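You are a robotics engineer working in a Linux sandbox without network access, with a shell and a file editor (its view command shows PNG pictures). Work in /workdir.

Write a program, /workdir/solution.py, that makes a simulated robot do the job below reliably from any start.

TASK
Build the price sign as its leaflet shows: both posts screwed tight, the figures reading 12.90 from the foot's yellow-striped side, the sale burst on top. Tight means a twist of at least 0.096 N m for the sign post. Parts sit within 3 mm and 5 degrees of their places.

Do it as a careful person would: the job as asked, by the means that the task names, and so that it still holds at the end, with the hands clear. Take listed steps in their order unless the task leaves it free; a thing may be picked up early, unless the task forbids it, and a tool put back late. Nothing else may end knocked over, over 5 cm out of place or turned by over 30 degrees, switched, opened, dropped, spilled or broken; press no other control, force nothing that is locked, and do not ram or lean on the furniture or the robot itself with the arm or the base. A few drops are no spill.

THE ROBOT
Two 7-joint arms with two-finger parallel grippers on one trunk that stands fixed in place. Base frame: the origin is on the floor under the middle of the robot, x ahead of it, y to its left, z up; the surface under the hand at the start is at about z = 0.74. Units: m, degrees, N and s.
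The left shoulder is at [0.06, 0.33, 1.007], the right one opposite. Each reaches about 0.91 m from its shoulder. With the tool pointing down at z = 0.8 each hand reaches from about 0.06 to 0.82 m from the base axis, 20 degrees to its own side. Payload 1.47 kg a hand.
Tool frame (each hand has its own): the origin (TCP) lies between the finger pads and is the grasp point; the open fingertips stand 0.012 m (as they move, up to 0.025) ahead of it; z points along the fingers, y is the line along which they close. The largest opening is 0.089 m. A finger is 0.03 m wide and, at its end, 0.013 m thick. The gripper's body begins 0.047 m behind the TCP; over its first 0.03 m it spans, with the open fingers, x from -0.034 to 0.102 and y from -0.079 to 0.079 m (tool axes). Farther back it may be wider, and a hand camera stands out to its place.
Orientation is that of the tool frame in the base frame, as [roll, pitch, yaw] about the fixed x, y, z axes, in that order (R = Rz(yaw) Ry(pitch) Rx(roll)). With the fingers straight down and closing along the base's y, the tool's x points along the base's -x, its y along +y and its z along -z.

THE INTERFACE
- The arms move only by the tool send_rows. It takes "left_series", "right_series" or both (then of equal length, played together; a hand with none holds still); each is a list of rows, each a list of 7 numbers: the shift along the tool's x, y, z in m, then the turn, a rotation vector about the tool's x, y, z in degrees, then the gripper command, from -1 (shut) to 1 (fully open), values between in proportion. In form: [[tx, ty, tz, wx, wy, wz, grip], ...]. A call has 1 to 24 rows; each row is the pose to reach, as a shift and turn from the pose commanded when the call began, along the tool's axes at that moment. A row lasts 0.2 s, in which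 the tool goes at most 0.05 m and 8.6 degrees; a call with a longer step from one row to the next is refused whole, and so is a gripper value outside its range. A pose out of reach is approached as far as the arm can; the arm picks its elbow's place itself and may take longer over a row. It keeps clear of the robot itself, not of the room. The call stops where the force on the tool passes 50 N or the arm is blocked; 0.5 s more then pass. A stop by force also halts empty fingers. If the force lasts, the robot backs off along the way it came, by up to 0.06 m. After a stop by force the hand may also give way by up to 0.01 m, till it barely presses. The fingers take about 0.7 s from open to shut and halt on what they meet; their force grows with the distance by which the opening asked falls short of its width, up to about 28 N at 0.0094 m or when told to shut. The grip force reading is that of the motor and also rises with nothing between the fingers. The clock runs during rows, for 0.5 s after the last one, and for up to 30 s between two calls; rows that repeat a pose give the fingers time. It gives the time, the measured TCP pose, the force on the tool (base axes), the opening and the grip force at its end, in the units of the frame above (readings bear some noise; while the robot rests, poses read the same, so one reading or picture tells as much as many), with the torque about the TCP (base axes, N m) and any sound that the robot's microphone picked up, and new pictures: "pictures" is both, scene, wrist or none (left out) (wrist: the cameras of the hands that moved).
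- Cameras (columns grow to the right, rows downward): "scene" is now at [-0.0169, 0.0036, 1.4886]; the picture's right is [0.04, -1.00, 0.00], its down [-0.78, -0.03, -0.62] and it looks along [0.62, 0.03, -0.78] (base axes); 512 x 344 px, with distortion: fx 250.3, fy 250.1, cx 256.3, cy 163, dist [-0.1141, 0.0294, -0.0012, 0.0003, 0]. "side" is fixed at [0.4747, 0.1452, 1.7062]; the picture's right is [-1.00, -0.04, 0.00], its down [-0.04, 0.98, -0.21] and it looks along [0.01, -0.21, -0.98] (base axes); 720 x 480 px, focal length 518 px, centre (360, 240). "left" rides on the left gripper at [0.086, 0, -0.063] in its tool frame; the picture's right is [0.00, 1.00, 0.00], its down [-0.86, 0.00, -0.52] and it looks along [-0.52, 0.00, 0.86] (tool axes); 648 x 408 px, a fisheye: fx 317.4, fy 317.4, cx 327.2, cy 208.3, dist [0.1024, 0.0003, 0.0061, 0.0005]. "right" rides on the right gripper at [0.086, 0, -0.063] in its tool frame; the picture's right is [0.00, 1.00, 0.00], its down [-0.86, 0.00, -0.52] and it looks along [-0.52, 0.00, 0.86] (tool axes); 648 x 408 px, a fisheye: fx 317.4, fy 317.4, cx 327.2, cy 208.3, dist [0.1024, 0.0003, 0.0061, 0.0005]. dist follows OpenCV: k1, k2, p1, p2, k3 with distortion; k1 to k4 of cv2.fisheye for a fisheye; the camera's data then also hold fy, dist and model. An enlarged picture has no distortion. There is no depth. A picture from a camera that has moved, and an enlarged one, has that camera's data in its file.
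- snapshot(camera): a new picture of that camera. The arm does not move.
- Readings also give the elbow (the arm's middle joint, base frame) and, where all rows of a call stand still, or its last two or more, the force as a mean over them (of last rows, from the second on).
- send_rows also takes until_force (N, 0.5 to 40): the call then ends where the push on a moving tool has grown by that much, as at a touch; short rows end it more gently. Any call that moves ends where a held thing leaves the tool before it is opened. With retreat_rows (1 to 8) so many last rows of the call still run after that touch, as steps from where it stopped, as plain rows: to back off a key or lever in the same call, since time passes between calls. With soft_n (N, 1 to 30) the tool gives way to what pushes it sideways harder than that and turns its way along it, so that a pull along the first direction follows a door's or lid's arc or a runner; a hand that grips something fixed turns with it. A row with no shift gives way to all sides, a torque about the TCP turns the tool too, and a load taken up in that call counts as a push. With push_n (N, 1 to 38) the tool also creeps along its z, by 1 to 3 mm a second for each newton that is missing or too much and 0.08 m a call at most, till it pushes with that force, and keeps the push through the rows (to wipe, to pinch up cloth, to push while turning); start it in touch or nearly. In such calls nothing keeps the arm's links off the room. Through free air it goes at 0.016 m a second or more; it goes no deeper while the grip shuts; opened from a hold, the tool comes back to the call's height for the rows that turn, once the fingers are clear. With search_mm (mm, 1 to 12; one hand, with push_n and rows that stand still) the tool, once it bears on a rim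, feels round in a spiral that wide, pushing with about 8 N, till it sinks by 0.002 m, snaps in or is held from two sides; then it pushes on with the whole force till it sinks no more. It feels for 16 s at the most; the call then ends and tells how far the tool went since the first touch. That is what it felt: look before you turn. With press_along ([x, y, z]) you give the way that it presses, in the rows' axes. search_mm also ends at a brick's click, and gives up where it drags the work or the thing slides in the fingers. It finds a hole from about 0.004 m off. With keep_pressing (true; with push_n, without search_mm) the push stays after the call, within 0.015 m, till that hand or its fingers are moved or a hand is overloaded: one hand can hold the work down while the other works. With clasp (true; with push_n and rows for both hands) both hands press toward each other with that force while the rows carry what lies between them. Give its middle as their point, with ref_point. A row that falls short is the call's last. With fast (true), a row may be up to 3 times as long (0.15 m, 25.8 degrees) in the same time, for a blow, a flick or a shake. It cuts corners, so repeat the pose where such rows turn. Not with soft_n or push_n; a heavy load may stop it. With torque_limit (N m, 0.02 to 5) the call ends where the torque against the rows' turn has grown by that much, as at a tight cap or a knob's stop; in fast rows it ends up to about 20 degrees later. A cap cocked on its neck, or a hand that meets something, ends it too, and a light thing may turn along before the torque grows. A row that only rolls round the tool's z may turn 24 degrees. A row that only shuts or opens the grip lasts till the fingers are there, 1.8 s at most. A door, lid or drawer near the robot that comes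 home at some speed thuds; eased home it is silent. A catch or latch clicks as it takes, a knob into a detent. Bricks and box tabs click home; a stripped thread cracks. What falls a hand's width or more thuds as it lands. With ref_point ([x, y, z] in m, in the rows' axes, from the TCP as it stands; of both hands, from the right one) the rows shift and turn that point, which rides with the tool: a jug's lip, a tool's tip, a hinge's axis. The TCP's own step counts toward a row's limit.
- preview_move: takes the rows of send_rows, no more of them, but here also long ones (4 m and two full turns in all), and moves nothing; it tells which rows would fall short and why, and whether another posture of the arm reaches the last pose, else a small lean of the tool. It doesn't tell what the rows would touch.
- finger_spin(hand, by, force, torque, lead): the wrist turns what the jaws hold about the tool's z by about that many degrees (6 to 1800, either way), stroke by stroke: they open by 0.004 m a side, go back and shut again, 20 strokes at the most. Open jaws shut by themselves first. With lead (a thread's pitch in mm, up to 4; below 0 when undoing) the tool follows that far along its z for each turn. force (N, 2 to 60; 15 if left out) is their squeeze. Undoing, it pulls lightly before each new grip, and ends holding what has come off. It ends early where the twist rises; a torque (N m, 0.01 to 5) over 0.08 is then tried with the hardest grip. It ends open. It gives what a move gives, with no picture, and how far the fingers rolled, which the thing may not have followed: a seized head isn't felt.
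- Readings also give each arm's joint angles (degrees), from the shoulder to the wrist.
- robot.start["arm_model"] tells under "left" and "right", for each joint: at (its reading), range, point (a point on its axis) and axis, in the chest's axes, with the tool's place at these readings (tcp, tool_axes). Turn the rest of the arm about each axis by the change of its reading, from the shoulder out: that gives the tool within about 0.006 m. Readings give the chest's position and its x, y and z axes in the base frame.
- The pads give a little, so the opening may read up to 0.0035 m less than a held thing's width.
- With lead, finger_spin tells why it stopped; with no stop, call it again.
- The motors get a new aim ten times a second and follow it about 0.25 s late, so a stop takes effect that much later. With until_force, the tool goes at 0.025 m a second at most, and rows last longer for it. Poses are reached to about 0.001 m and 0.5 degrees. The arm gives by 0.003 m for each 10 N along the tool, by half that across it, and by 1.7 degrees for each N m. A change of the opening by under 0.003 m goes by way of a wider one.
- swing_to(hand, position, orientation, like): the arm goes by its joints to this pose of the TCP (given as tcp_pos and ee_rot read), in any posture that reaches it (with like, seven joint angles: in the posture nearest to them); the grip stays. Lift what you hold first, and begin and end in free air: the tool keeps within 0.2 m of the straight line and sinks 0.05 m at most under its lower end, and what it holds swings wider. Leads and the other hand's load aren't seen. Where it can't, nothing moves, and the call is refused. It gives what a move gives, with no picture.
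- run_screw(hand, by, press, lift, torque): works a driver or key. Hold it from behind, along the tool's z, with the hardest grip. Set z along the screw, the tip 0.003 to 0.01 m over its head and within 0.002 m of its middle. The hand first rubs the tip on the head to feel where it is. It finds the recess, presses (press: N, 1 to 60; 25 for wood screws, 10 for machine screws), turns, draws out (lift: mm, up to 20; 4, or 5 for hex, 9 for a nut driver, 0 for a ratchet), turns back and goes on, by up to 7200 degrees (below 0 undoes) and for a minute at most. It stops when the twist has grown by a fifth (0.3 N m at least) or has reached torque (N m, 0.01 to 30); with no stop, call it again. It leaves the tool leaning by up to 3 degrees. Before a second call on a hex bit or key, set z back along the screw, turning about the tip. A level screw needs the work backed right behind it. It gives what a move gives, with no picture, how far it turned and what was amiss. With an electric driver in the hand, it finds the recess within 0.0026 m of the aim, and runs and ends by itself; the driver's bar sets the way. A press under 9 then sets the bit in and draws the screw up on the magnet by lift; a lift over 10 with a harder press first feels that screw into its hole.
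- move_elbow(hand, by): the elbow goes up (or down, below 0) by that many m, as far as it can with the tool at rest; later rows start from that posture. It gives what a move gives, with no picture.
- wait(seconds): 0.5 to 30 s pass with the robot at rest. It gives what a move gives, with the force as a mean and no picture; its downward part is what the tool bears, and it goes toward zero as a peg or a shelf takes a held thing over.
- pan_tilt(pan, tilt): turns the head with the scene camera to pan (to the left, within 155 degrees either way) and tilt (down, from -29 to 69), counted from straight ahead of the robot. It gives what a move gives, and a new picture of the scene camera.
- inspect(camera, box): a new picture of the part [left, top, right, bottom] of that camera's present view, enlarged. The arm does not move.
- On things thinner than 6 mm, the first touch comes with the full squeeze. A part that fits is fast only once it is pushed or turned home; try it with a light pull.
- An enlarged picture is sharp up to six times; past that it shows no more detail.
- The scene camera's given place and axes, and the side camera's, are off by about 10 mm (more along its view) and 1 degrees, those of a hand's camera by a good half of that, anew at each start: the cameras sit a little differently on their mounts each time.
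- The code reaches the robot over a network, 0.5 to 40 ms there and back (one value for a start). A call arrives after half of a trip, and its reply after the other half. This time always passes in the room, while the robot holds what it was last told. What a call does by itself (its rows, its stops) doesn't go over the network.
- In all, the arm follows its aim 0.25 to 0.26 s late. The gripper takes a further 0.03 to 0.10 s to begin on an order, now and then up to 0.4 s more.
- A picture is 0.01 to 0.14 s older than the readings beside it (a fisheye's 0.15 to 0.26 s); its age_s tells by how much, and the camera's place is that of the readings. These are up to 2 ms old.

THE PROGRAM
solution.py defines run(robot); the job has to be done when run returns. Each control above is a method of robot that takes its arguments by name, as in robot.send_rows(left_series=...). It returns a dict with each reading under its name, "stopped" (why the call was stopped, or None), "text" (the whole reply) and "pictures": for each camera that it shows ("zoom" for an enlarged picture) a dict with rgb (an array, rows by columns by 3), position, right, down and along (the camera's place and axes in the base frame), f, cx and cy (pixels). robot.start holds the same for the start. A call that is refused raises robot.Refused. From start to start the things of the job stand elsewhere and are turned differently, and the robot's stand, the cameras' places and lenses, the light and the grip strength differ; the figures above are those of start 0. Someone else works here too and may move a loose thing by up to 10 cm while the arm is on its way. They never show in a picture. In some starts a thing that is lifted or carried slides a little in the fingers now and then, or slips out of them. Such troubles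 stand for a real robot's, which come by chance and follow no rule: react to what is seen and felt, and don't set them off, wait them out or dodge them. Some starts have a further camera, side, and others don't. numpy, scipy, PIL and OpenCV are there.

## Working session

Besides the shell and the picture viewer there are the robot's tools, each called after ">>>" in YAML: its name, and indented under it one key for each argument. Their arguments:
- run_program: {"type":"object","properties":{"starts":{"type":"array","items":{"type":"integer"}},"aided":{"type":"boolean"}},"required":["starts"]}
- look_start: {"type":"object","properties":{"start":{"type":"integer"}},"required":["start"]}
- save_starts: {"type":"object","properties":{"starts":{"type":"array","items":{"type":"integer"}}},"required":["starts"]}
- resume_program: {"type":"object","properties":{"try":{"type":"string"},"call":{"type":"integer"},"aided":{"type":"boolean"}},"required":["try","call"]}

Start 0 reads:
t: 0.0
left_tcp_pos: [0.4327, 0.2482, 1.066]
left_ee_rot: [-180.0, 0.0, -180.0]
left_wrist_force: [-0.4, 0.4, 0.7]
left_moment: [0.01, 0.01, 0.0]
left_gripper_width: 0.0887
left_grasp_force: 0.0
left_joint angles: [71.0, -29.9, -45.5, 118.9, -21.0, 83.5, -147.9]
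left_elbow: [0.058, 0.4495, 1.2765]
right_tcp_pos: [0.3683, -0.1335, 1.0859]
right_ee_rot: [-180.0, 0.0, -180.0]
right_wrist_force: [0.3, -0.1, -0.6]
right_moment: [0.0, 0.01, 0.0]
right_gripper_width: 0.0888
right_grasp_force: 0.1
right_joint angles: [58.4, -23.6, -20.5, 118.8, -8.1, 83.5, -139.5]
right_elbow: [0.0369, -0.4014, 1.296]
chest position: [-0.0, -0.0, 1.0071]
chest axes: [[1.0, 0.0, 0.0], [0.0, 1.0, 0.0], [0.0, 0.0, 1.0]]
head pan, tilt: [2.4, 51.3]
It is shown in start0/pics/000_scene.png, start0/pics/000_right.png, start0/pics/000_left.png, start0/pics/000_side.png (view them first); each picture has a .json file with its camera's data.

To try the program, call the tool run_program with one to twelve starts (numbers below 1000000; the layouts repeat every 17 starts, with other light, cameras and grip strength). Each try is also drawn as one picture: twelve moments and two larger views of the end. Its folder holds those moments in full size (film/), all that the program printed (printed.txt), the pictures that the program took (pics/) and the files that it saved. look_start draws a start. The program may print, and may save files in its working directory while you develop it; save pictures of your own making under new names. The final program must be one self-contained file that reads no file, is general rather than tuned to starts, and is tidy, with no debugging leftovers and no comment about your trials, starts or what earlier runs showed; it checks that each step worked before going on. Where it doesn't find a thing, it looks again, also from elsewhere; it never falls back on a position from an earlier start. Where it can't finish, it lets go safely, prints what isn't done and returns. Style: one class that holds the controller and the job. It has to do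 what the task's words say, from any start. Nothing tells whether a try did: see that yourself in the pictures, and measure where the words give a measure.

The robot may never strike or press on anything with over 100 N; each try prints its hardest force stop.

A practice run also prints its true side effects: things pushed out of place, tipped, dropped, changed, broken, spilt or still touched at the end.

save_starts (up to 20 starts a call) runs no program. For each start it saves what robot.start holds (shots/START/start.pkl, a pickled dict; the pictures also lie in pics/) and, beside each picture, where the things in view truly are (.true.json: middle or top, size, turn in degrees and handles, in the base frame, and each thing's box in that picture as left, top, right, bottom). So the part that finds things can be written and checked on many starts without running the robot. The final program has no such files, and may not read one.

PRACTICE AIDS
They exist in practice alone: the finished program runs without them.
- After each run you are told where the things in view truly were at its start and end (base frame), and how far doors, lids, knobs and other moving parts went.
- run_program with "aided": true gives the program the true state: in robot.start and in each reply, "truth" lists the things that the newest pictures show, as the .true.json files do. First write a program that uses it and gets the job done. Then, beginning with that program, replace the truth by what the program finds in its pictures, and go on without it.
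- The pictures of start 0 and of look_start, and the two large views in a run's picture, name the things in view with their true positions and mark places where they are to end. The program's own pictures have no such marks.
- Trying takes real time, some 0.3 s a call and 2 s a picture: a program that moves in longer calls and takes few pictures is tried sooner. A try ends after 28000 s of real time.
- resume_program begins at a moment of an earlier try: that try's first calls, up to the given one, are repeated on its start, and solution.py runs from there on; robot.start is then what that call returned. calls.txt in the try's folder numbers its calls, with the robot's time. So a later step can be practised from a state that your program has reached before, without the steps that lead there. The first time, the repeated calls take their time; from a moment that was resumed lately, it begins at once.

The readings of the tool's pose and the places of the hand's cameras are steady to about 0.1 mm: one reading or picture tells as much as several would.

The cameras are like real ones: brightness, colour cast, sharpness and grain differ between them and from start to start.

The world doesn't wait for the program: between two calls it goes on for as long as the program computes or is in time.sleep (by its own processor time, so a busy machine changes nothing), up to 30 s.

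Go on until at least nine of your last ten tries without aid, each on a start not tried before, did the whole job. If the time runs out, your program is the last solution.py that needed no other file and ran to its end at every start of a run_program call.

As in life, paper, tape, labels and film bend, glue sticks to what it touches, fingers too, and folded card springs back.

```bash
cd /workdir; ls -laR . | head -50; cat start0/pics/*.json; nproc; free -g; python3 -V; python3 -c "import cv2, scipy, numpy; print(cv2.__version__, scipy.__version__, numpy.__version__)"
```

```text
.:
total 16
drwxr-xr-x  4 agent agent 4096 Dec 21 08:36 .
drwxr-xr-x 22 root  root  4096 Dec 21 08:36 ..
drwxr-xr-x  2 agent agent 4096 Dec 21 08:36 pics
drwxr-xr-x  3 agent agent 4096 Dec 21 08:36 start0

./pics:
total 8
drwxr-xr-x 2 agent agent 4096 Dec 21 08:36 .
drwxr-xr-x 4 agent agent 4096 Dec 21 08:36 ..

./start0:
total 12
drwxr-xr-x 3 agent agent 4096 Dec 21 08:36 .
drwxr-xr-x 4 agent agent 4096 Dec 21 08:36 ..
drwxr-xr-x 2 agent agent 4096 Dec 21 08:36 pics

./start0/pics:
total 1364
drwxr-xr-x 2 agent agent   4096 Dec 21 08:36 .
drwxr-xr-x 3 agent agent   4096 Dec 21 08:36 ..
-rw-r--r-- 1 agent agent    268 Jan  1  1970 000_left.json
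-rw-r--r-- 1 agent agent 344149 Jan  1  1970 000_left.png
-rw-r--r-- 1 agent agent    267 Jan  1  1970 000_right.json
-rw-r--r-- 1 agent agent 329266 Jan  1  1970 000_right.png
-rw-r--r-- 1 agent agent    275 Jan  1  1970 000_scene.json
-rw-r--r-- 1 agent agent 226967 Jan  1  1970 000_scene.png
-rw-r--r-- 1 agent agent    198 Jan  1  1970 000_side.json
-rw-r--r-- 1 agent agent 458817 Jan  1  1970 000_side.png
{"position": [0.3449, 0.2477, 1.1294], "right": [0.0003, 1.0, 0.0009], "down": [0.856, -0.0007, 0.5169], "along": [0.5169, 0.0007, -0.856], "f": 317.4, "cx": 327.2, "cy": 208.3, "fy": 317.4, "dist": [0.1024, 0.0003, 0.0061, 0.0005], "model": "fisheye", "age_s": 0.213}{"position": [0.2827, -0.1328, 1.1496], "right": [0.0006, 1.0, 0.0008], "down": [0.856, -0.0009, 0.517], "along": [0.517, 0.0004, -0.856], "f": 317.4, "cx": 327.2, "cy": 208.3, "fy": 317.4, "dist": [0.1024, 0.0003, 0.0061, 0.0005], "model": "fisheye", "age_s": 0.184}{"position": [-0.0169, 0.0036, 1.4886], "right": [0.0423, -0.9991, 0.0], "down": [-0.78, -0.033, -0.6249], "along": [0.6243, 0.0264, -0.7807], "f": 250.3, "cx": 256.3, "cy": 163.0, "fy": 250.1, "dist": [-0.1141, 0.0294, -0.0012, 0.0003, 0], "model": "radial", "age_s": 0.107}{"position": [0.4747, 0.1452, 1.7062], "right": [-0.999, -0.0436, 0.0], "down": [-0.0426, 0.9765, -0.2115], "along": [0.0092, -0.2113, -0.9774], "f": 517.9, "cx": 360.0, "cy": 240.0, "age_s": 0.112}2
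               total        used        free      shared  buff/cache   available
Mem:               3           0           3           0           0           3
Swap:              0           0           0
Python 3.13.15
4.12.0 1.16.1 2.3.5
```

View /workdir/start0/pics/000_scene.png

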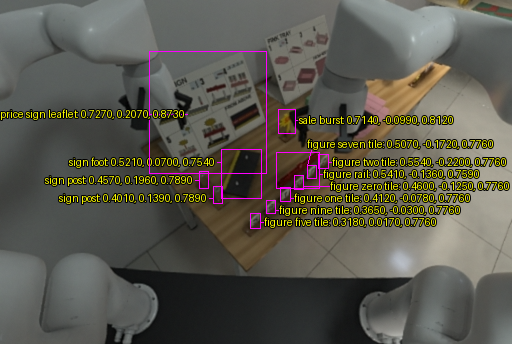

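View /workdir/start0/pics/000_right.png

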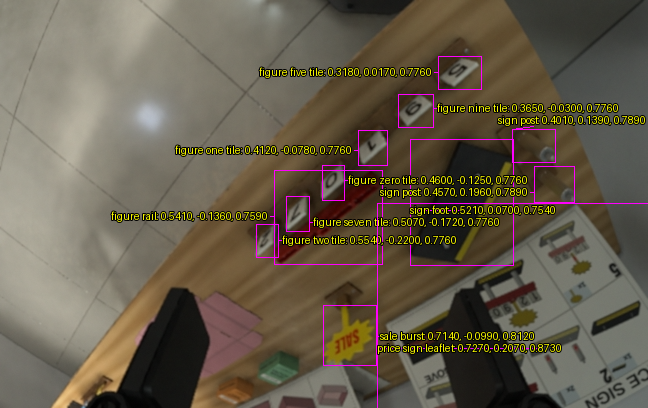

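View /workdir/start0/pics/000_left.png

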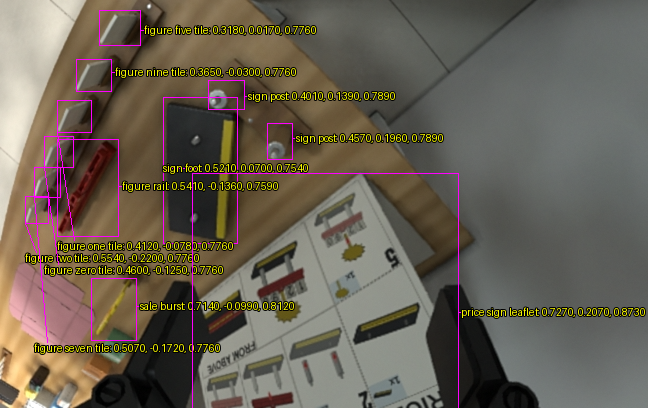

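View /workdir/start0/pics/000_side.png

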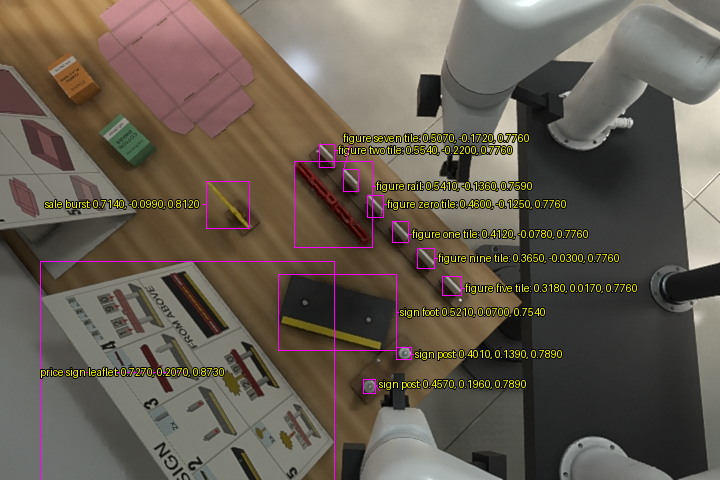

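>>> save_starts:
  starts: [0,1,2,3,4,5,6,7,8,9,10,11,12,13,14,15,16]

```text
shots/0: start.pkl, pics/000_scene.true.json, pics/000_right.true.json, pics/000_left.true.json, pics/000_side.true.json
shots/1: start.pkl, pics/000_scene.true.json, pics/000_right.true.json, pics/000_left.true.json, pics/000_side.true.json
shots/2: start.pkl, pics/000_scene.true.json, pics/000_right.true.json, pics/000_left.true.json, pics/000_side.true.json
shots/3: start.pkl, pics/000_scene.true.json, pics/000_right.true.json, pics/000_left.true.json, pics/000_side.true.json
shots/4: start.pkl, pics/000_scene.true.json, pics/000_right.true.json, pics/000_left.true.json, pics/000_side.true.json
shots/5: start.pkl, pics/000_scene.true.json, pics/000_right.true.json, pics/000_left.true.json, pics/000_side.true.json
shots/6: start.pkl, pics/000_scene.true.json, pics/000_right.true.json, pics/000_left.true.json, pics/000_side.true.json
shots/7: start.pkl, pics/000_scene.true.json, pics/000_right.true.json, pics/000_left.true.json, pics/000_side.true.json
shots/8: start.pkl, pics/000_scene.true.json, pics/000_right.true.json, pics/000_left.true.json, pics/000_side.true.json
shots/9: start.pkl, pics/000_scene.true.json, pics/000_right.true.json, pics/000_left.true.json, pics/000_side.true.json
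shots/10: start.pkl, pics/000_scene.true.json, pics/000_right.true.json, pics/000_left.true.json, pics/000_side.true.json
shots/11: start.pkl, pics/000_scene.true.json, pics/000_right.true.json, pics/000_left.true.json, pics/000_side.true.json
shots/12: start.pkl, pics/000_scene.true.json, pics/000_right.true.json, pics/000_left.true.json, pics/000_side.true.json
shots/13: start.pkl, pics/000_scene.true.json, pics/000_right.true.json, pics/000_left.true.json, pics/000_side.true.json
shots/14: start.pkl, pics/000_scene.true.json, pics/000_right.true.json, pics/000_left.true.json, pics/000_side.true.json
shots/15: start.pkl, pics/000_scene.true.json, pics/000_right.true.json, pics/000_left.true.json, pics/000_side.true.json
shots/16: start.pkl, pics/000_scene.true.json, pics/000_right.true.json, pics/000_left.true.json, pics/000_side.true.json
```

```bash
cd /workdir; ls -R shots/0; cat shots/0/pics/000_side.true.json; echo; python3 -c "
import pickle
d=pickle.load(open('shots/0/start.pkl','rb'))
for k,v in d.items():
    if k=='pictures':
        for c,p in v.items(): print(c,{a:(b if a!='rgb' else b.shape) for a,b in p.items()})
    else: print(k,':',v)
"
```

```text
shots/0:
pics
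start.pkl

shots/0/pics:
000_left.json
000_left.png
000_left.true.json
000_right.json
000_right.png
000_right.true.json
000_scene.json
000_scene.png
000_scene.true.json
000_side.json
000_side.png
000_side.true.json
{"time_s": 0.0, "things": [{"name": "sign foot", "centre": [0.521, 0.07, 0.754], "size": [0.2, 0.09, 0.029], "yaw": 167.0, "tilt": 0, "foot_top_z": [0.74, 0.769], "box": [278, 274, 396, 350]}, {"name": "figure rail", "centre": [0.541, -0.136, 0.759], "size": [0.204, 0.022, 0.039], "yaw": -46.0, "tilt": 0, "foot_top_z": [0.74, 0.779], "box": [294, 161, 372, 247]}, {"name": "figure one tile", "centre": [0.412, -0.078, 0.776], "size": [0.036, 0.005, 0.056], "yaw": -45.0, "tilt": 0, "foot_top_z": [0.748, 0.804], "box": [392, 221, 408, 242]}, {"name": "figure two tile", "centre": [0.554, -0.22, 0.776], "size": [0.036, 0.005, 0.056], "yaw": -45.0, "tilt": 0, "foot_top_z": [0.748, 0.804], "box": [319, 144, 334, 167]}, {"name": "figure nine tile", "centre": [0.365, -0.03, 0.776], "size": [0.036, 0.005, 0.056], "yaw": -45.0, "tilt": 0, "foot_top_z": [0.748, 0.804], "box": [417, 248, 434, 268]}, {"name": "figure zero tile", "centre": [0.46, -0.125, 0.776], "size": [0.036, 0.005, 0.056], "yaw": -45.0, "tilt": 0, "foot_top_z": [0.748, 0.804], "box": [367, 195, 383, 217]}, {"name": "sale burst", "centre": [0.714, -0.099, 0.812], "size": [0.112, 0.004, 0.129], "yaw": -45.0, "tilt": 2, "foot_top_z": [0.748, 0.877], "box": [206, 181, 249, 228]}, {"name": "sign post", "centre": [0.401, 0.139, 0.789], "size": [0.02, 0.02, 0.083], "yaw": -45.0, "tilt": 0, "foot_top_z": [0.748, 0.831], "box": [396, 347, 411, 359]}, {"name": "sign post", "centre": [0.457, 0.196, 0.789], "size": [0.02, 0.02, 0.083], "yaw": -45.0, "tilt": 0, "foot_top_z": [0.748, 0.831], "box": [363, 379, 375, 393]},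 {"name": "figure seven tile", "centre": [0.507, -0.172, 0.776], "size": [0.036, 0.005, 0.056], "yaw": -45.0, "tilt": 0, "foot_top_z": [0.748, 0.804], "box": [343, 169, 358, 191]}, {"name": "figure five tile", "centre": [0.318, 0.017, 0.776], "size": [0.036, 0.005, 0.056], "yaw": -45.0, "tilt": 0, "foot_top_z": [0.748, 0.804], "box": [442, 276, 461, 295]}, {"name": "price sign leaflet", "centre": [0.727, 0.207, 0.873], "size": [0.42, 0.193, 0.265], "yaw": -47.0, "tilt": 0, "foot_top_z": [0.74, 1.005], "box": [40, 261, 334, 480]}]}
stopped : None
text : t: 0.0
left_tcp_pos: [0.4327, 0.2482, 1.066]
left_ee_rot: [-180.0, 0.0, -180.0]
left_wrist_force: [-0.4, 0.4, 0.7]
left_moment: [0.01, 0.01, 0.0]
left_gripper_width: 0.0887
left_grasp_force: 0.0
left_joint angles: [71.0, -29.9, -45.5, 118.9, -21.0, 83.5, -147.9]
left_elbow: [0.058, 0.4495, 1.2765]
right_tcp_pos: [0.3683, -0.1335, 1.0859]
right_ee_rot: [-180.0, 0.0, -180.0]
right_wrist_force: [0.3, -0.1, -0.6]
right_moment: [0.0, 0.01, 0.0]
right_gripper_width: 0.0888
right_grasp_force: 0.1
right_joint angles: [58.4, -23.6, -20.5, 118.8, -8.1, 83.5, -139.5]
right_elbow: [0.0369, -0.4014, 1.296]
chest position: [-0.0, -0.0, 1.0071]
chest axes: [[1.0, 0.0, 0.0], [0.0, 1.0, 0.0], [0.0, 0.0, 1.0]]
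head pan, tilt: [2.4, 51.3]
t : 0.0
left_tcp_pos : [0.4327, 0.2482, 1.066]
left_ee_rot : [-180.0, 0.0, -180.0]
left_wrist_force : [-0.4, 0.4, 0.7]
left_moment : [0.01, 0.01, 0.0]
left_gripper_width : 0.0887
left_grasp_force : 0.0
left_joint angles : [71.0, -29.9, -45.5, 118.9, -21.0, 83.5, -147.9]
left_elbow : [0.058, 0.4495, 1.2765]
right_tcp_pos : [0.3683, -0.1335, 1.0859]
right_ee_rot : [-180.0, 0.0, -180.0]
right_wrist_force : [0.3, -0.1, -0.6]
right_moment : [0.0, 0.01, 0.0]
right_gripper_width : 0.0888
right_grasp_force : 0.1
right_joint angles : [58.4, -23.6, -20.5, 118.8, -8.1, 83.5, -139.5]
right_elbow : [0.0369, -0.4014, 1.296]
chest position : [-0.0, -0.0, 1.0071]
chest axes : [[1.0, 0.0, 0.0], [0.0, 1.0, 0.0], [0.0, 0.0, 1.0]]
head pan, tilt : [2.4, 51.3]
scene {'position': array([-0.0169,  0.0036,  1.4886]), 'right': array([ 0.0423, -0.9991,  0.    ]), 'down': array([-0.78  , -0.033 , -0.6249]), 'along': array([ 0.6243,  0.0264, -0.7807]), 'f': 250.3, 'cx': 256.3, 'cy': 163.0, 'fy': 250.1, 'dist': array([-0.1141,  0.0294, -0.0012,  0.0003,  0.    ]), 'model': 'radial', 'age_s': 0.107, 'rgb': (344, 512, 3)}
right {'position': array([ 0.2827, -0.1328,  1.1496]), 'right': array([6.e-04, 1.e+00, 8.e-04]), 'down': array([ 0.856 , -0.0009,  0.517 ]), 'along': array([ 5.17e-01,  4.00e-04, -8.56e-01]), 'f': 317.4, 'cx': 327.2, 'cy': 208.3, 'fy': 317.4, 'dist': array([0.1024, 0.0003, 0.0061, 0.0005]), 'model': 'fisheye', 'age_s': 0.184, 'rgb': (408, 648, 3)}
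left {'position': array([0.3449, 0.2477, 1.1294]), 'right': array([3.e-04, 1.e+00, 9.e-04]), 'down': array([ 8.560e-01, -7.000e-04,  5.169e-01]), 'along': array([ 5.169e-01,  7.000e-04, -8.560e-01]), 'f': 317.4, 'cx': 327.2, 'cy': 208.3, 'fy': 317.4, 'dist': array([0.1024, 0.0003, 0.0061, 0.0005]), 'model': 'fisheye', 'age_s': 0.213, 'rgb': (408, 648, 3)}
side {'position': array([0.4747, 0.1452, 1.7062]), 'right': array([-0.999 , -0.0436,  0.    ]), 'down': array([-0.0426,  0.9765, -0.2115]), 'along': array([ 0.0092, -0.2113, -0.9774]), 'f': 517.9, 'cx': 360.0, 'cy': 240.0, 'age_s': 0.112, 'rgb': (480, 720, 3)}
arm_model : {'left': {'at': [71.04, -29.94, -45.48, 118.9, -20.99, 83.54, -147.88], 'range': [[-175.0, 175.0], [-116.0, 118.0], [-175.0, 175.0], [-3.0, 181.0], [-175.0, 175.0], [-95.0, 178.0], [-175.0, 175.0]], 'point': [[0.06, 0.33, 0.0], [0.06, 0.33, 0.0], [0.0125, 0.4683, 0.2539], [0.0583, 0.4503, 0.2723], [0.3681, 0.2885, 0.3056], [0.3681, 0.2885, 0.3056], [0.4325, 0.2481, 0.2086]], 'axis': [[0.0, 0.0, -1.0], [0.9457, 0.3249, 0.0], [0.1622, -0.472, -0.8665], [0.4623, 0.8122, -0.3559], [-0.8416, 0.5283, 0.1125], [0.5317, 0.8469, 0.0], [0.0, 0.0, 1.0]], 'slides': [False, False, False, False, False, False, False], 'tcp': [0.4325, 0.2481, 0.0588], 'tool_axes': [[-1.0, 0.0, 0.0], [0.0, 1.0, 0.0], [0.0, 0.0, -1.0]]}, 'right': {'at': [58.44, -23.61, -20.47, 118.84, -8.1, 83.5, -139.51], 'range': [[-175.0, 175.0], [-116.0, 118.0], [-175.0, 175.0], [-3.0, 181.0], [-175.0, 175.0], [-95.0, 178.0], [-175.0, 175.0]], 'point': [[0.06, -0.33, 0.0], [0.06, -0.33, 0.0], [-0.0014, -0.43, 0.2685], [0.0378, -0.4012, 0.2882], [0.3103, -0.1829, 0.3256], [0.3103, -0.1829, 0.3256], [0.3681, -0.1336, 0.2286]], 'axis': [[0.0, 0.0, 1.0], [-0.8521, 0.5234, 0.0], [-0.2097, -0.3413, 0.9163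], [-0.6307, 0.7633, 0.1401], [0.7556, 0.6451, -0.1133], [-0.6493, 0.7605, 0.0], [-0.0001, 0.0, -1.0]], 'slides': [False, False, False, False, False, False, False], 'tcp': [0.3681, -0.1336, 0.0788], 'tool_axes': [[-1.0, 0.0, 0.0001], [0.0, 1.0, 0.0], [-0.0001, 0.0, -1.0]]}}
```

```bash
cd /workdir; cat > /tmp/sum.py <<'E'
import json,glob,pickle
for s in range(17):
    th={}
    for f in sorted(glob.glob(f'shots/{s}/pics/*.true.json')):
        for t in json.load(open(f))['things']:
            th[(t['name'],tuple(t['centre']))]=t
    d=pickle.load(open(f'shots/{s}/start.pkl','rb'))
    print('==',s,list(d['pictures']),d['left_tcp_pos'],d['right_tcp_pos'],d['head pan, tilt'],d['chest position'])
    for k in sorted(th):
        t=th[k]; print('   ',t['name'],t['centre'],t['size'],t['yaw'],t['tilt'],t['foot_top_z'], {a:b for a,b in t.items() if a not in('name','centre','size','yaw','tilt','foot_top_z','box')} or '')
E
python3 /tmp/sum.py
```

```text
== 0 ['scene', 'right', 'left', 'side'] [0.4327, 0.2482, 1.066] [0.3683, -0.1335, 1.0859] [2.4, 51.3] [-0.0, -0.0, 1.0071]
    figure five tile [0.318, 0.017, 0.776] [0.036, 0.005, 0.056] -45.0 0 [0.748, 0.804] 
    figure nine tile [0.365, -0.03, 0.776] [0.036, 0.005, 0.056] -45.0 0 [0.748, 0.804] 
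    figure one tile [0.412, -0.078, 0.776] [0.036, 0.005, 0.056] -45.0 0 [0.748, 0.804] 
    figure rail [0.541, -0.136, 0.759] [0.204, 0.022, 0.039] -46.0 0 [0.74, 0.779] 
    figure seven tile [0.507, -0.172, 0.776] [0.036, 0.005, 0.056] -45.0 0 [0.748, 0.804] 
    figure two tile [0.554, -0.22, 0.776] [0.036, 0.005, 0.056] -45.0 0 [0.748, 0.804] 
    figure zero tile [0.46, -0.125, 0.776] [0.036, 0.005, 0.056] -45.0 0 [0.748, 0.804] 
    price sign leaflet [0.727, 0.207, 0.873] [0.42, 0.193, 0.265] -47.0 0 [0.74, 1.005] 
    sale burst [0.714, -0.099, 0.812] [0.112, 0.004, 0.129] -45.0 2 [0.748, 0.877] 
    sign foot [0.521, 0.07, 0.754] [0.2, 0.09, 0.029] 167.0 0 [0.74, 0.769] 
    sign post [0.401, 0.139, 0.789] [0.02, 0.02, 0.083] -45.0 0 [0.748, 0.831] 
    sign post [0.457, 0.196, 0.789] [0.02, 0.02, 0.083] -45.0 0 [0.748, 0.831] 
== 1 ['scene', 'right', 'left', 'side'] [0.4873, 0.3353, 1.0085] [0.3808, -0.0917, 1.089] [4.2, 45.8] [-0.0002, -0.0, 1.007]
    figure five tile [0.459, 0.088, 0.776] [0.036, 0.005, 0.056] -45.0 0 [0.748, 0.804] 
    figure nine tile [0.506, 0.04, 0.776] [0.036, 0.005, 0.056] -45.0 0 [0.748, 0.804] 
    figure one tile [0.554, -0.007, 0.776] [0.036, 0.005, 0.056] -45.0 0 [0.748, 0.804] 
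    figure rail [0.605, 0.07, 0.759] [0.204, 0.022, 0.039] 151.0 0 [0.74, 0.779] 
    figure seven tile [0.648, -0.102, 0.776] [0.036, 0.005, 0.056] -45.0 0 [0.748, 0.804] 
    figure two tile [0.696, -0.149, 0.776] [0.036, 0.005, 0.056] -45.0 0 [0.748, 0.804] 
    figure zero tile [0.601, -0.054, 0.776] [0.036, 0.005, 0.056] -45.0 0 [0.748, 0.804] 
    sale burst [0.855, -0.029, 0.812] [0.112, 0.004, 0.129] -45.0 2 [0.748, 0.877] 
    sign foot [0.718, 0.163, 0.754] [0.2, 0.09, 0.029] -55.0 0 [0.74, 0.769] 
    sign post [0.542, 0.21, 0.789] [0.02, 0.02, 0.083] -45.0 0 [0.748, 0.831] 
    sign post [0.599, 0.267, 0.789] [0.02, 0.02, 0.083] -45.0 0 [0.748, 0.831] 
== 2 ['scene', 'right', 'left', 'side'] [0.4086, 0.2174, 1.0616] [0.4509, -0.1024, 1.0104] [8.7, 51.4] [0.0, -0.0002, 1.0071]
    figure five tile [0.318, 0.088, 0.776] [0.036, 0.005, 0.056] -45.0 0 [0.748, 0.804] 
    figure nine tile [0.365, 0.04, 0.776] [0.036, 0.005, 0.056] -45.0 0 [0.748, 0.804] 
    figure one tile [0.412, -0.007, 0.776] [0.036, 0.005, 0.056] -45.0 0 [0.748, 0.804] 
    figure rail [0.471, 0.038, 0.759] [0.204, 0.022, 0.039] -49.0 0 [0.74, 0.779] 
    figure seven tile [0.507, -0.102, 0.776] [0.036, 0.005, 0.056] -45.0 0 [0.748, 0.804] 
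    figure two tile [0.554, -0.149, 0.776] [0.036, 0.005, 0.056] -45.0 0 [0.748, 0.804] 
    figure zero tile [0.46, -0.054, 0.776] [0.036, 0.005, 0.056] -45.0 0 [0.748, 0.804] Traceback (most recent call last):
  File "/tmp/sum.py", line 10, in <module>
    t=th[k]; print('   ',t['name'],t['centre'],t['size'],t['yaw'],t['tilt'],t['foot_top_z'], {a:b for a,b in t.items() if a not in('name','centre','size','yaw','tilt','foot_top_z','box')} or '')
                                               ~^^^^^^^^
KeyError: 'size'
```

```bash
cd /workdir; cat > /tmp/sum.py <<'E'
import json,glob,pickle
for s in range(17):
    th={}
    for f in sorted(glob.glob(f'shots/{s}/pics/*.true.json')):
        for t in json.load(open(f))['things']:
            if 'centre' not in t: print(t); continue
            th[(t['name'],tuple(t['centre']))]=t
    d=pickle.load(open(f'shots/{s}/start.pkl','rb'))
    print('==',s,'side' in d['pictures'],d['left_tcp_pos'],d['right_tcp_pos'],d['head pan, tilt'])
    o=''
    for k in sorted(th):
        t=th[k]
        if 'size' not in t: print(t); continue
        o+=f"{t['name'].replace('figure ','').replace(' tile','').replace('sign ','')} {t['centre'][0]},{t['centre'][1]} {t['yaw']:.0f}; "
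    print('  ',o, th[k]['foot_top_z'])
E
python3 /tmp/sum.py
```

```text
== 0 True [0.4327, 0.2482, 1.066] [0.3683, -0.1335, 1.0859] [2.4, 51.3]
   five 0.318,0.017 -45; nine 0.365,-0.03 -45; one 0.412,-0.078 -45; rail 0.541,-0.136 -46; seven 0.507,-0.172 -45; two 0.554,-0.22 -45; zero 0.46,-0.125 -45; price leaflet 0.727,0.207 -47; sale burst 0.714,-0.099 -45; foot 0.521,0.07 167; post 0.401,0.139 -45; post 0.457,0.196 -45;  [0.748, 0.831]
== 1 True [0.4873, 0.3353, 1.0085] [0.3808, -0.0917, 1.089] [4.2, 45.8]
   five 0.459,0.088 -45; nine 0.506,0.04 -45; one 0.554,-0.007 -45; rail 0.605,0.07 151; seven 0.648,-0.102 -45; two 0.696,-0.149 -45; zero 0.601,-0.054 -45; sale burst 0.855,-0.029 -45; foot 0.718,0.163 -55; post 0.542,0.21 -45; post 0.599,0.267 -45;  [0.748, 0.831]
== 2 True [0.4086, 0.2174, 1.0616] [0.4509, -0.1024, 1.0104] [8.7, 51.4]
{'name': 'pink tray left inner wall', 'centre': [0.765, -0.246, 0.741], 'handles': [[0.754, -0.235, 0.741]], 'moves': 'turns', 'axis': [0.71, 0.71, 0.0], 'pivot': [0.781, -0.262, 0.741], 'now': 0.0, 'shut_open': [90.0, 0.0], 'box': [163, 280, 189, 340]}
   five 0.318,0.088 -45; nine 0.365,0.04 -45; one 0.412,-0.007 -45; rail 0.471,0.038 -49; seven 0.507,-0.102 -45; two 0.554,-0.149 -45; zero 0.46,-0.054 -45; price leaflet 0.765,0.26 -43; sale burst 0.714,-0.029 -45; foot 0.615,0.15 -38; post 0.401,0.21 -45; post 0.458,0.267 -45;  [0.748, 0.831]
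== 3 True [0.3573, 0.1603, 1.1024] [0.4918, -0.119, 0.9976] [-1.3, 49.6]
{'name': 'pink tray left inner wall', 'centre': [0.8, -0.281, 0.741], 'handles': [[0.789, -0.27, 0.741]], 'moves': 'turns', 'axis': [0.71, 0.71, 0.0], 'pivot': [0.816, -0.297, 0.741], 'now': 0.0, 'shut_open': [90.0, 0.0], 'box': [181, 342, 230, 401]}
   five 0.353,0.052 -45; nine 0.4,0.005 -45; one 0.448,-0.042 -45; rail 0.635,-0.127 125; seven 0.542,-0.137 -45; two 0.59,-0.184 -45; zero 0.495,-0.09 -45; sale burst 0.749,-0.064 -45; foot 0.606,0.095 -64; post 0.436,0.175 -45; post 0.493,0.231 -45;  [0.748, 0.831]
== 4 True [0.3712, 0.2763, 1.1051] [0.3684, -0.1326, 1.0852] [2.5, 46.5]
   five 0.459,0.088 -45; nine 0.506,0.04 -45; one 0.554,-0.007 -45; rail 0.699,-0.025 -67; seven 0.648,-0.102 -45; two 0.696,-0.149 -45; zero 0.601,-0.054 -45; sale burst 0.855,-0.029 -45; foot 0.709,0.167 -37; post 0.542,0.21 -45; post 0.599,0.267 -45;  [0.748, 0.831]
== 5 True [0.4158, 0.2034, 1.0436] [0.4216, -0.1909, 1.0724] [-6.7, 49.2]
   five 0.388,0.017 -45; nine 0.436,-0.03 -45; one 0.483,-0.078 -45; rail 0.537,-0.015 136; seven 0.578,-0.172 -45; two 0.625,-0.22 -45; zero 0.53,-0.125 -45; sale burst 0.784,-0.099 -45; foot 0.633,0.057 105; post 0.472,0.139 -45; post 0.528,0.196 -45;  [0.748, 0.831]
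== 6 True [0.3998, 0.2333, 1.0854] [0.3774, -0.1048, 1.0628] [12.1, 51.4]
   five 0.424,0.123 -45; nine 0.471,0.076 -45; one 0.518,0.028 -45; rail 0.393,0.205 51; seven 0.613,-0.066 -45; two 0.661,-0.114 -45; zero 0.566,-0.019 -45; sale burst 0.82,0.007 -45; foot 0.641,0.114 104; post 0.507,0.245 -45; post 0.564,0.302 -45;  [0.748, 0.831]
== 7 True [0.3603, 0.1534, 1.0953] [0.4252, -0.1822, 1.018] [-0.9, 49.2]
   five 0.388,0.017 -45; nine 0.436,-0.03 -45; one 0.483,-0.078 -45; rail 0.551,-0.017 -57; seven 0.578,-0.172 -45; two 0.625,-0.22 -45; zero 0.53,-0.125 -45; sale burst 0.784,-0.099 -45; foot 0.676,0.051 -60; post 0.472,0.139 -45; post 0.528,0.196 -45;  [0.748, 0.831]
== 8 True [0.4262, 0.1806, 1.0627] [0.4339, -0.1612, 1.0287] [0.2, 47.0]
   five 0.424,0.052 -45; nine 0.471,0.005 -45; one 0.518,-0.042 -45; rail 0.767,-0.195 -134; seven 0.613,-0.137 -45; two 0.661,-0.184 -45; zero 0.566,-0.09 -45; sale burst 0.82,-0.064 -45; foot 0.654,0.106 -41; post 0.507,0.175 -45; post 0.564,0.231 -45;  [0.748, 0.831]
== 9 True [0.4058, 0.2231, 1.0564] [0.4453, -0.124, 0.9966] [-0.7, 49.5]
   five 0.388,0.017 -45; nine 0.436,-0.03 -45; one 0.483,-0.078 -45; rail 0.708,-0.154 -41; seven 0.578,-0.172 -45; two 0.625,-0.22 -45; zero 0.53,-0.125 -45; price leaflet 0.753,0.186 -52; sale burst 0.784,-0.099 -45; foot 0.52,0.064 54; post 0.472,0.139 -45; post 0.528,0.196 -45;  [0.748, 0.831]
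== 10 True [0.3668, 0.1373, 1.1051] [0.4099, -0.2148, 1.0506] [0.5, 50.5]
   five 0.353,-0.018 -45; nine 0.4,-0.066 -45; one 0.448,-0.113 -45; rail 0.615,-0.12 -65; seven 0.542,-0.208 -45; two 0.59,-0.255 -45; zero 0.495,-0.16 -45; sale burst 0.749,-0.135 -45; foot 0.646,0.058 -39; post 0.436,0.104 -45; post 0.493,0.161 -45;  [0.748, 0.831]
== 11 True [0.4474, 0.2914, 0.9982] [0.3653, -0.1408, 1.0775] [0.1, 47.4]
   five 0.424,0.052 -45; nine 0.471,0.005 -45; one 0.518,-0.042 -45; rail 0.645,0.013 125; seven 0.613,-0.137 -45; two 0.661,-0.184 -45; zero 0.566,-0.09 -45; price leaflet 0.818,0.273 -42; sale burst 0.82,-0.064 -45; foot 0.689,0.127 142; post 0.507,0.175 -45; post 0.564,0.231 -45;  [0.748, 0.831]
== 12 True [0.4009, 0.2312, 1.0522] [0.4339, -0.1606, 0.9987] [-2.7, 48.0]
   five 0.424,0.052 -45; nine 0.471,0.005 -45; one 0.518,-0.042 -45; rail 0.76,-0.141 -73; seven 0.613,-0.137 -45; two 0.661,-0.184 -45; zero 0.566,-0.09 -45; sale burst 0.82,-0.064 -45; foot 0.628,0.076 165; post 0.507,0.175 -45; post 0.564,0.231 -45;  [0.748, 0.831]
== 13 True [0.4049, 0.2243, 1.0446] [0.3711, -0.1256, 1.0765] [-4.1, 51.0]
   five 0.318,0.017 -45; nine 0.365,-0.03 -45; one 0.412,-0.078 -45; rail 0.586,-0.132 144; seven 0.507,-0.172 -45; two 0.554,-0.22 -45; zero 0.46,-0.125 -45; price leaflet 0.709,0.204 -36; sale burst 0.714,-0.099 -45; foot 0.575,0.06 -50; post 0.401,0.139 -45; post 0.457,0.196 -45;  [0.748, 0.831]
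== 14 True [0.4281, 0.1756, 1.0716] [0.3774, -0.1046, 1.1047] [1.8, 47.3]
   five 0.424,0.052 -45; nine 0.471,0.005 -45; one 0.518,-0.042 -45; rail 0.644,-0.07 138; seven 0.613,-0.137 -45; two 0.661,-0.184 -45; zero 0.566,-0.09 -45; sale burst 0.82,-0.064 -45; foot 0.662,0.082 -18; post 0.507,0.175 -45; post 0.564,0.231 -45;  [0.748, 0.831]
== 15 True [0.3964, 0.2387, 1.0758] [0.4509, -0.1048, 0.9956] [9.0, 50.7]
   five 0.388,0.088 -45; nine 0.436,0.04 -45; one 0.483,-0.007 -45; rail 0.697,-0.101 123; seven 0.578,-0.102 -45; two 0.625,-0.149 -45; zero 0.53,-0.054 -45; sale burst 0.784,-0.029 -45; foot 0.616,0.147 77; post 0.472,0.21 -45; post 0.528,0.267 -45;  [0.748, 0.831]
== 16 True [0.4349, 0.1589, 1.0258] [0.3472, -0.1808, 1.1026] [1.6, 47.9]
   five 0.424,-0.018 -45; nine 0.471,-0.066 -45; one 0.518,-0.113 -45; rail 0.632,-0.061 -53; seven 0.613,-0.208 -45; two 0.66,-0.255 -45; zero 0.566,-0.16 -45; sale burst 0.82,-0.135 -45; foot 0.712,0.024 -35; post 0.507,0.104 -45; post 0.564,0.161 -45;  [0.748, 0.831]
```

```bash
cd /workdir; mkdir -p my; cat > /tmp/m.py <<'E'
import pickle,cv2,numpy as np
for name,cam,sz,cols in(('scene','scene',(512,344),3),('side','side',(540,360),3)):
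  for part,rng in enumerate((range(0,9),range(9,17))):
    ims=[]
    for s in rng:
        d=pickle.load(open(f'shots/{s}/start.pkl','rb'))
        im=cv2.resize(d['pictures'][cam]['rgb'][:,:,::-1].copy(),sz,interpolation=cv2.INTER_AREA)
        cv2.putText(im,str(s),(5,20),0,0.7,(0,255,255),2); ims.append(im)
    while len(ims)%cols: ims.append(ims[0]*0)
    cv2.imwrite(f'my/m_{name}{part}.png',np.vstack([np.hstack(ims[i:i+cols]) for i in range(0,len(ims),cols)]))
E
python3 /tmp/m.py
cat > solution.py <<'E'
def run(robot):
    r = robot.inspect(camera='scene', box=[150,50,270,170])
    print(r['text'])
    print({k:(v if k!='rgb' else v.shape) for k,v in r['pictures']['zoom'].items()})
    r = robot.inspect(camera='side', box=[40,260,335,480])
    r = robot.inspect(camera='side', box=[270,130,470,400])
    r = robot.inspect(camera='left', box=[190,170,460,408])
    r = robot.inspect(camera='left', box=[140,70,310,250])
    r = robot.inspect(camera='left', box=[10,100,160,260])
    r = robot.inspect(camera='right', box=[230,40,500,280])
    print({k:(v if k!='rgb' else v.shape) for k,v in r['pictures']['zoom'].items()})
    print([a for a in dir(robot)])
E
```

```text
(no output)
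```

>>> run_program:
  starts: [0]

```text
start 0: the program ran to its end; ended at 0 s after 7 calls; force stops 0; side effects: none; picture: runs/002_start0/film.png
truly, at the start (base frame, m): sign foot middle [0.521, 0.07, 0.754], turned 167.0 degrees; figure rail middle [0.541, -0.136, 0.759], turned -46.0 degrees; figure one tile middle [0.412, -0.078, 0.776], turned -45.0 degrees; figure two tile middle [0.554, -0.22, 0.776], turned -45.0 degrees; figure nine tile middle [0.365, -0.03, 0.776], turned -45.0 degrees; figure zero tile middle [0.46, -0.125, 0.776], turned -45.0 degrees; sale burst middle [0.714, -0.099, 0.812], turned -45.0 degrees; sign post middle [0.401, 0.139, 0.789], turned -45.0 degrees; sign post middle [0.457, 0.196, 0.789], turned -45.0 degrees; figure seven tile middle [0.507, -0.172, 0.776], turned -45.0 degrees; figure five tile middle [0.318, 0.017, 0.776], turned -45.0 degrees; price sign leaflet middle [0.727, 0.207, 0.873], turned -47.0 degrees
truly, at the end (base frame, m): sign foot middle [0.521, 0.07, 0.754], turned 167.0 degrees; figure rail middle [0.541, -0.136, 0.759], turned -46.0 degrees; figure one tile middle [0.412, -0.078, 0.776], turned -45.0 degrees; figure two tile middle [0.554, -0.22, 0.776], turned -45.0 degrees; figure nine tile middle [0.365, -0.03, 0.776], turned -45.0 degrees; figure zero tile middle [0.46, -0.125, 0.776], turned -45.0 degrees; sale burst middle [0.714, -0.099, 0.812], turned -45.0 degrees; sign post middle [0.401, 0.139, 0.789], turned -45.0 degrees; sign post middle [0.457, 0.196, 0.789], turned -45.0 degrees; figure seven tile middle [0.507, -0.172, 0.776], turned -45.0 degrees; figure five tile middle [0.318, 0.017, 0.776], turned -45.0 degrees; price sign leaflet middle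 [0.727, 0.207, 0.873], turned -47.0 degrees
2.76 times; it has an f, cx and cy of its own
{'position': array([-0.0169,  0.0036,  1.4886]), 'right': array([ 0.0423, -0.9991,  0.    ]), 'down': array([-0.78  , -0.033 , -0.6249]), 'along': array([ 0.6243,  0.0264, -0.7807]), 'f': 691.7, 'cx': 389.9, 'cy': 325.7, 'age_s': 0.13, 'rgb': (346, 512, 3)}
{'position': array([ 0.2827, -0.1328,  1.1496]), 'right': array([6.e-04, 1.e+00, 8.e-04]), 'down': array([ 0.8562, -0.0009,  0.5167]), 'along': array([ 5.167e-01,  4.000e-04, -8.562e-01]), 'f': 671.5, 'cx': 225.2, 'cy': 447.2, 'age_s': 0.179, 'rgb': (648, 648, 3)}
['Refused', '__class__', '__delattr__', '__dict__', '__dir__', '__doc__', '__eq__', '__firstlineno__', '__format__', '__ge__', '__getattr__', '__getattribute__', '__getstate__', '__gt__', '__hash__', '__init__', '__init_subclass__', '__le__', '__lt__', '__module__', '__ne__', '__new__', '__reduce__', '__reduce_ex__', '__repr__', '__setattr__', '__sizeof__', '__static_attributes__', '__str__', '__subclasshook__', '__weakref__', '_answer', '_n', 'start']
```

View /workdir/my/m_side0.png

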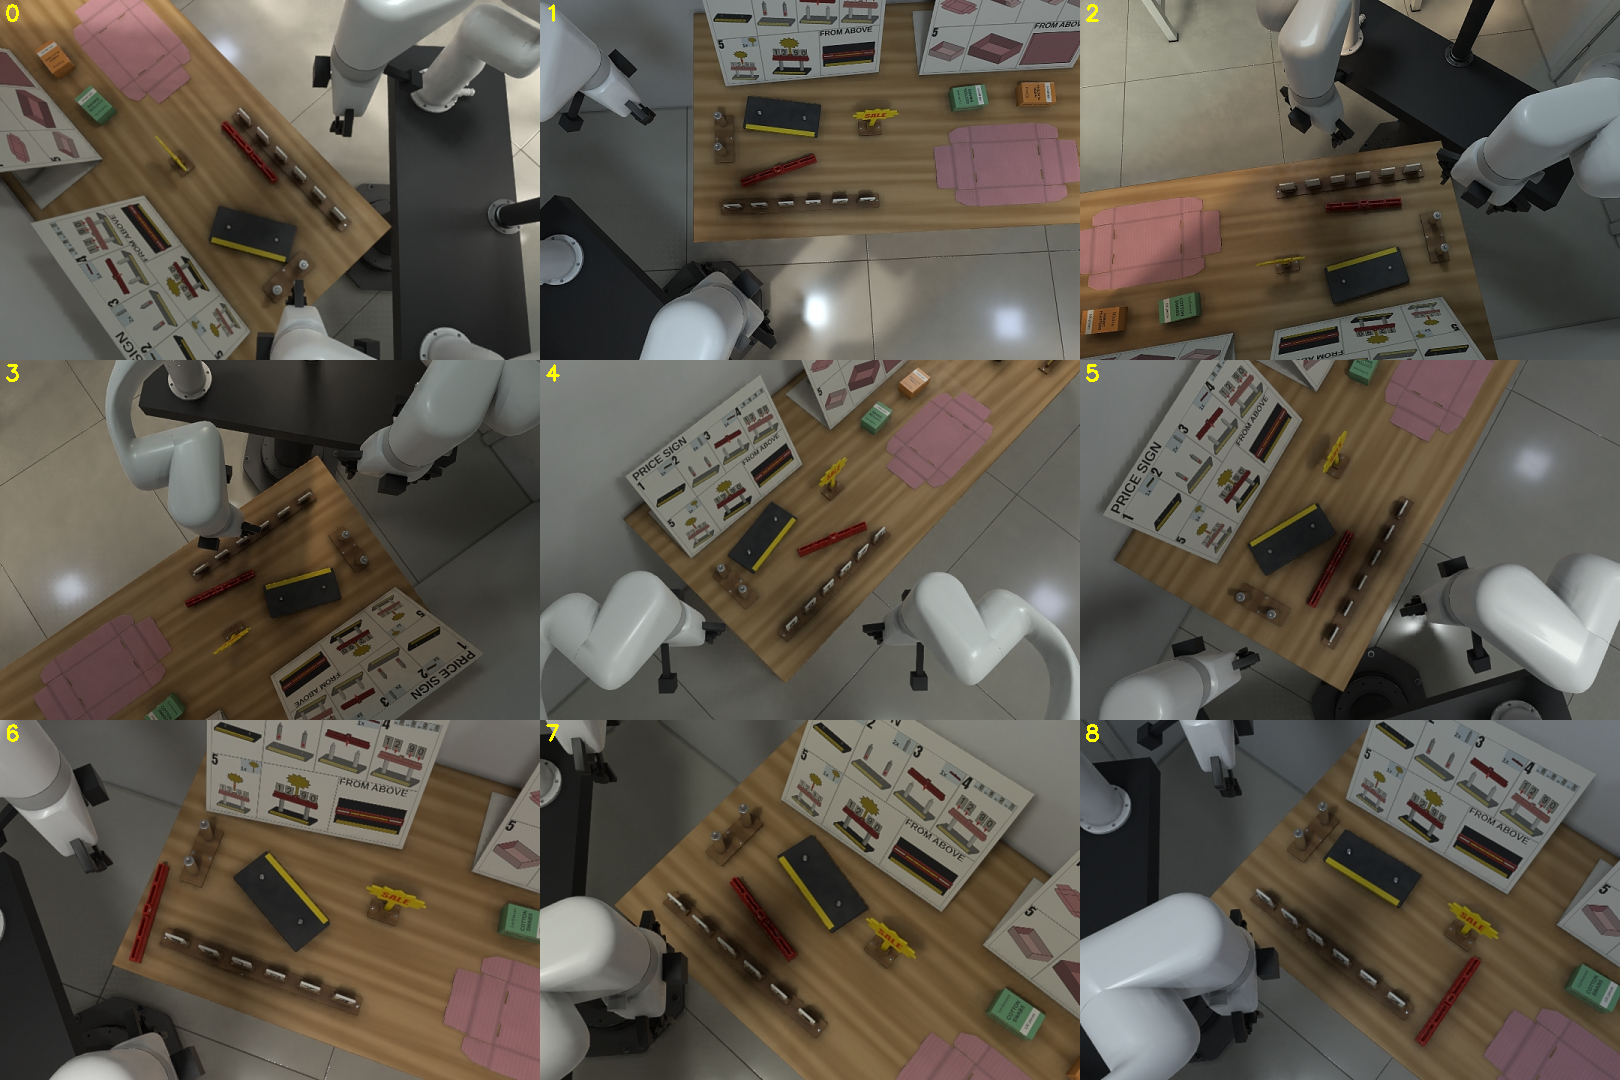

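View /workdir/my/m_scene1.png

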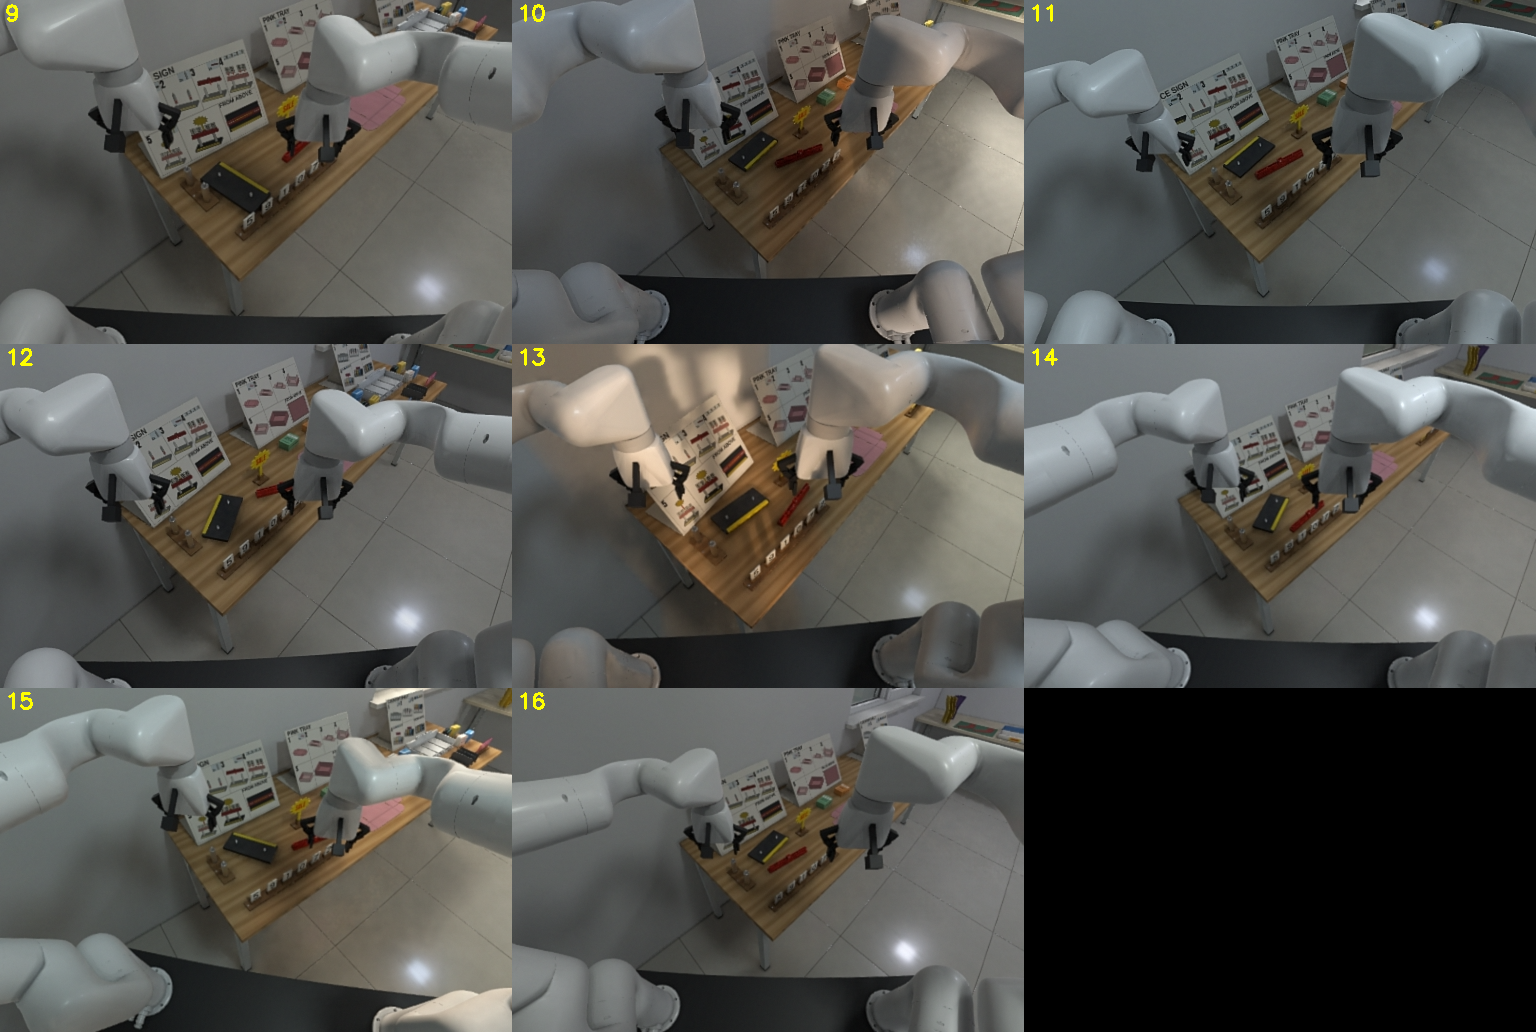

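```bash
cd /workdir; ls -R runs/002_start0 | head -60; cat runs/002_start0/calls.txt
```

```text
runs/002_start0:
calls.txt
film
film.png
pics
printed.txt
solution.py

runs/002_start0/film:
00_0s.png
01_0s.png
02_0s.png
03_0s.png
04_0s.png
05_0s.png
06_0s.png
07_0s.png
08_0s.png
09_0s.png
10_0s.png
11_0s.png

runs/002_start0/pics:
000_left.json
000_left.png
000_right.json
000_right.png
000_scene.json
000_scene.png
000_side.json
000_side.png
001_zoom.json
001_zoom.png
002_zoom.json
002_zoom.png
003_zoom.json
003_zoom.png
004_zoom.json
004_zoom.png
005_zoom.json
005_zoom.png
006_zoom.json
006_zoom.png
007_zoom.json
007_zoom.png
1 0.1 s inspect
2 0.1 s inspect
3 0.2 s inspect
4 0.2 s inspect
5 0.2 s inspect
6 0.3 s inspect
7 0.3 s inspect
```

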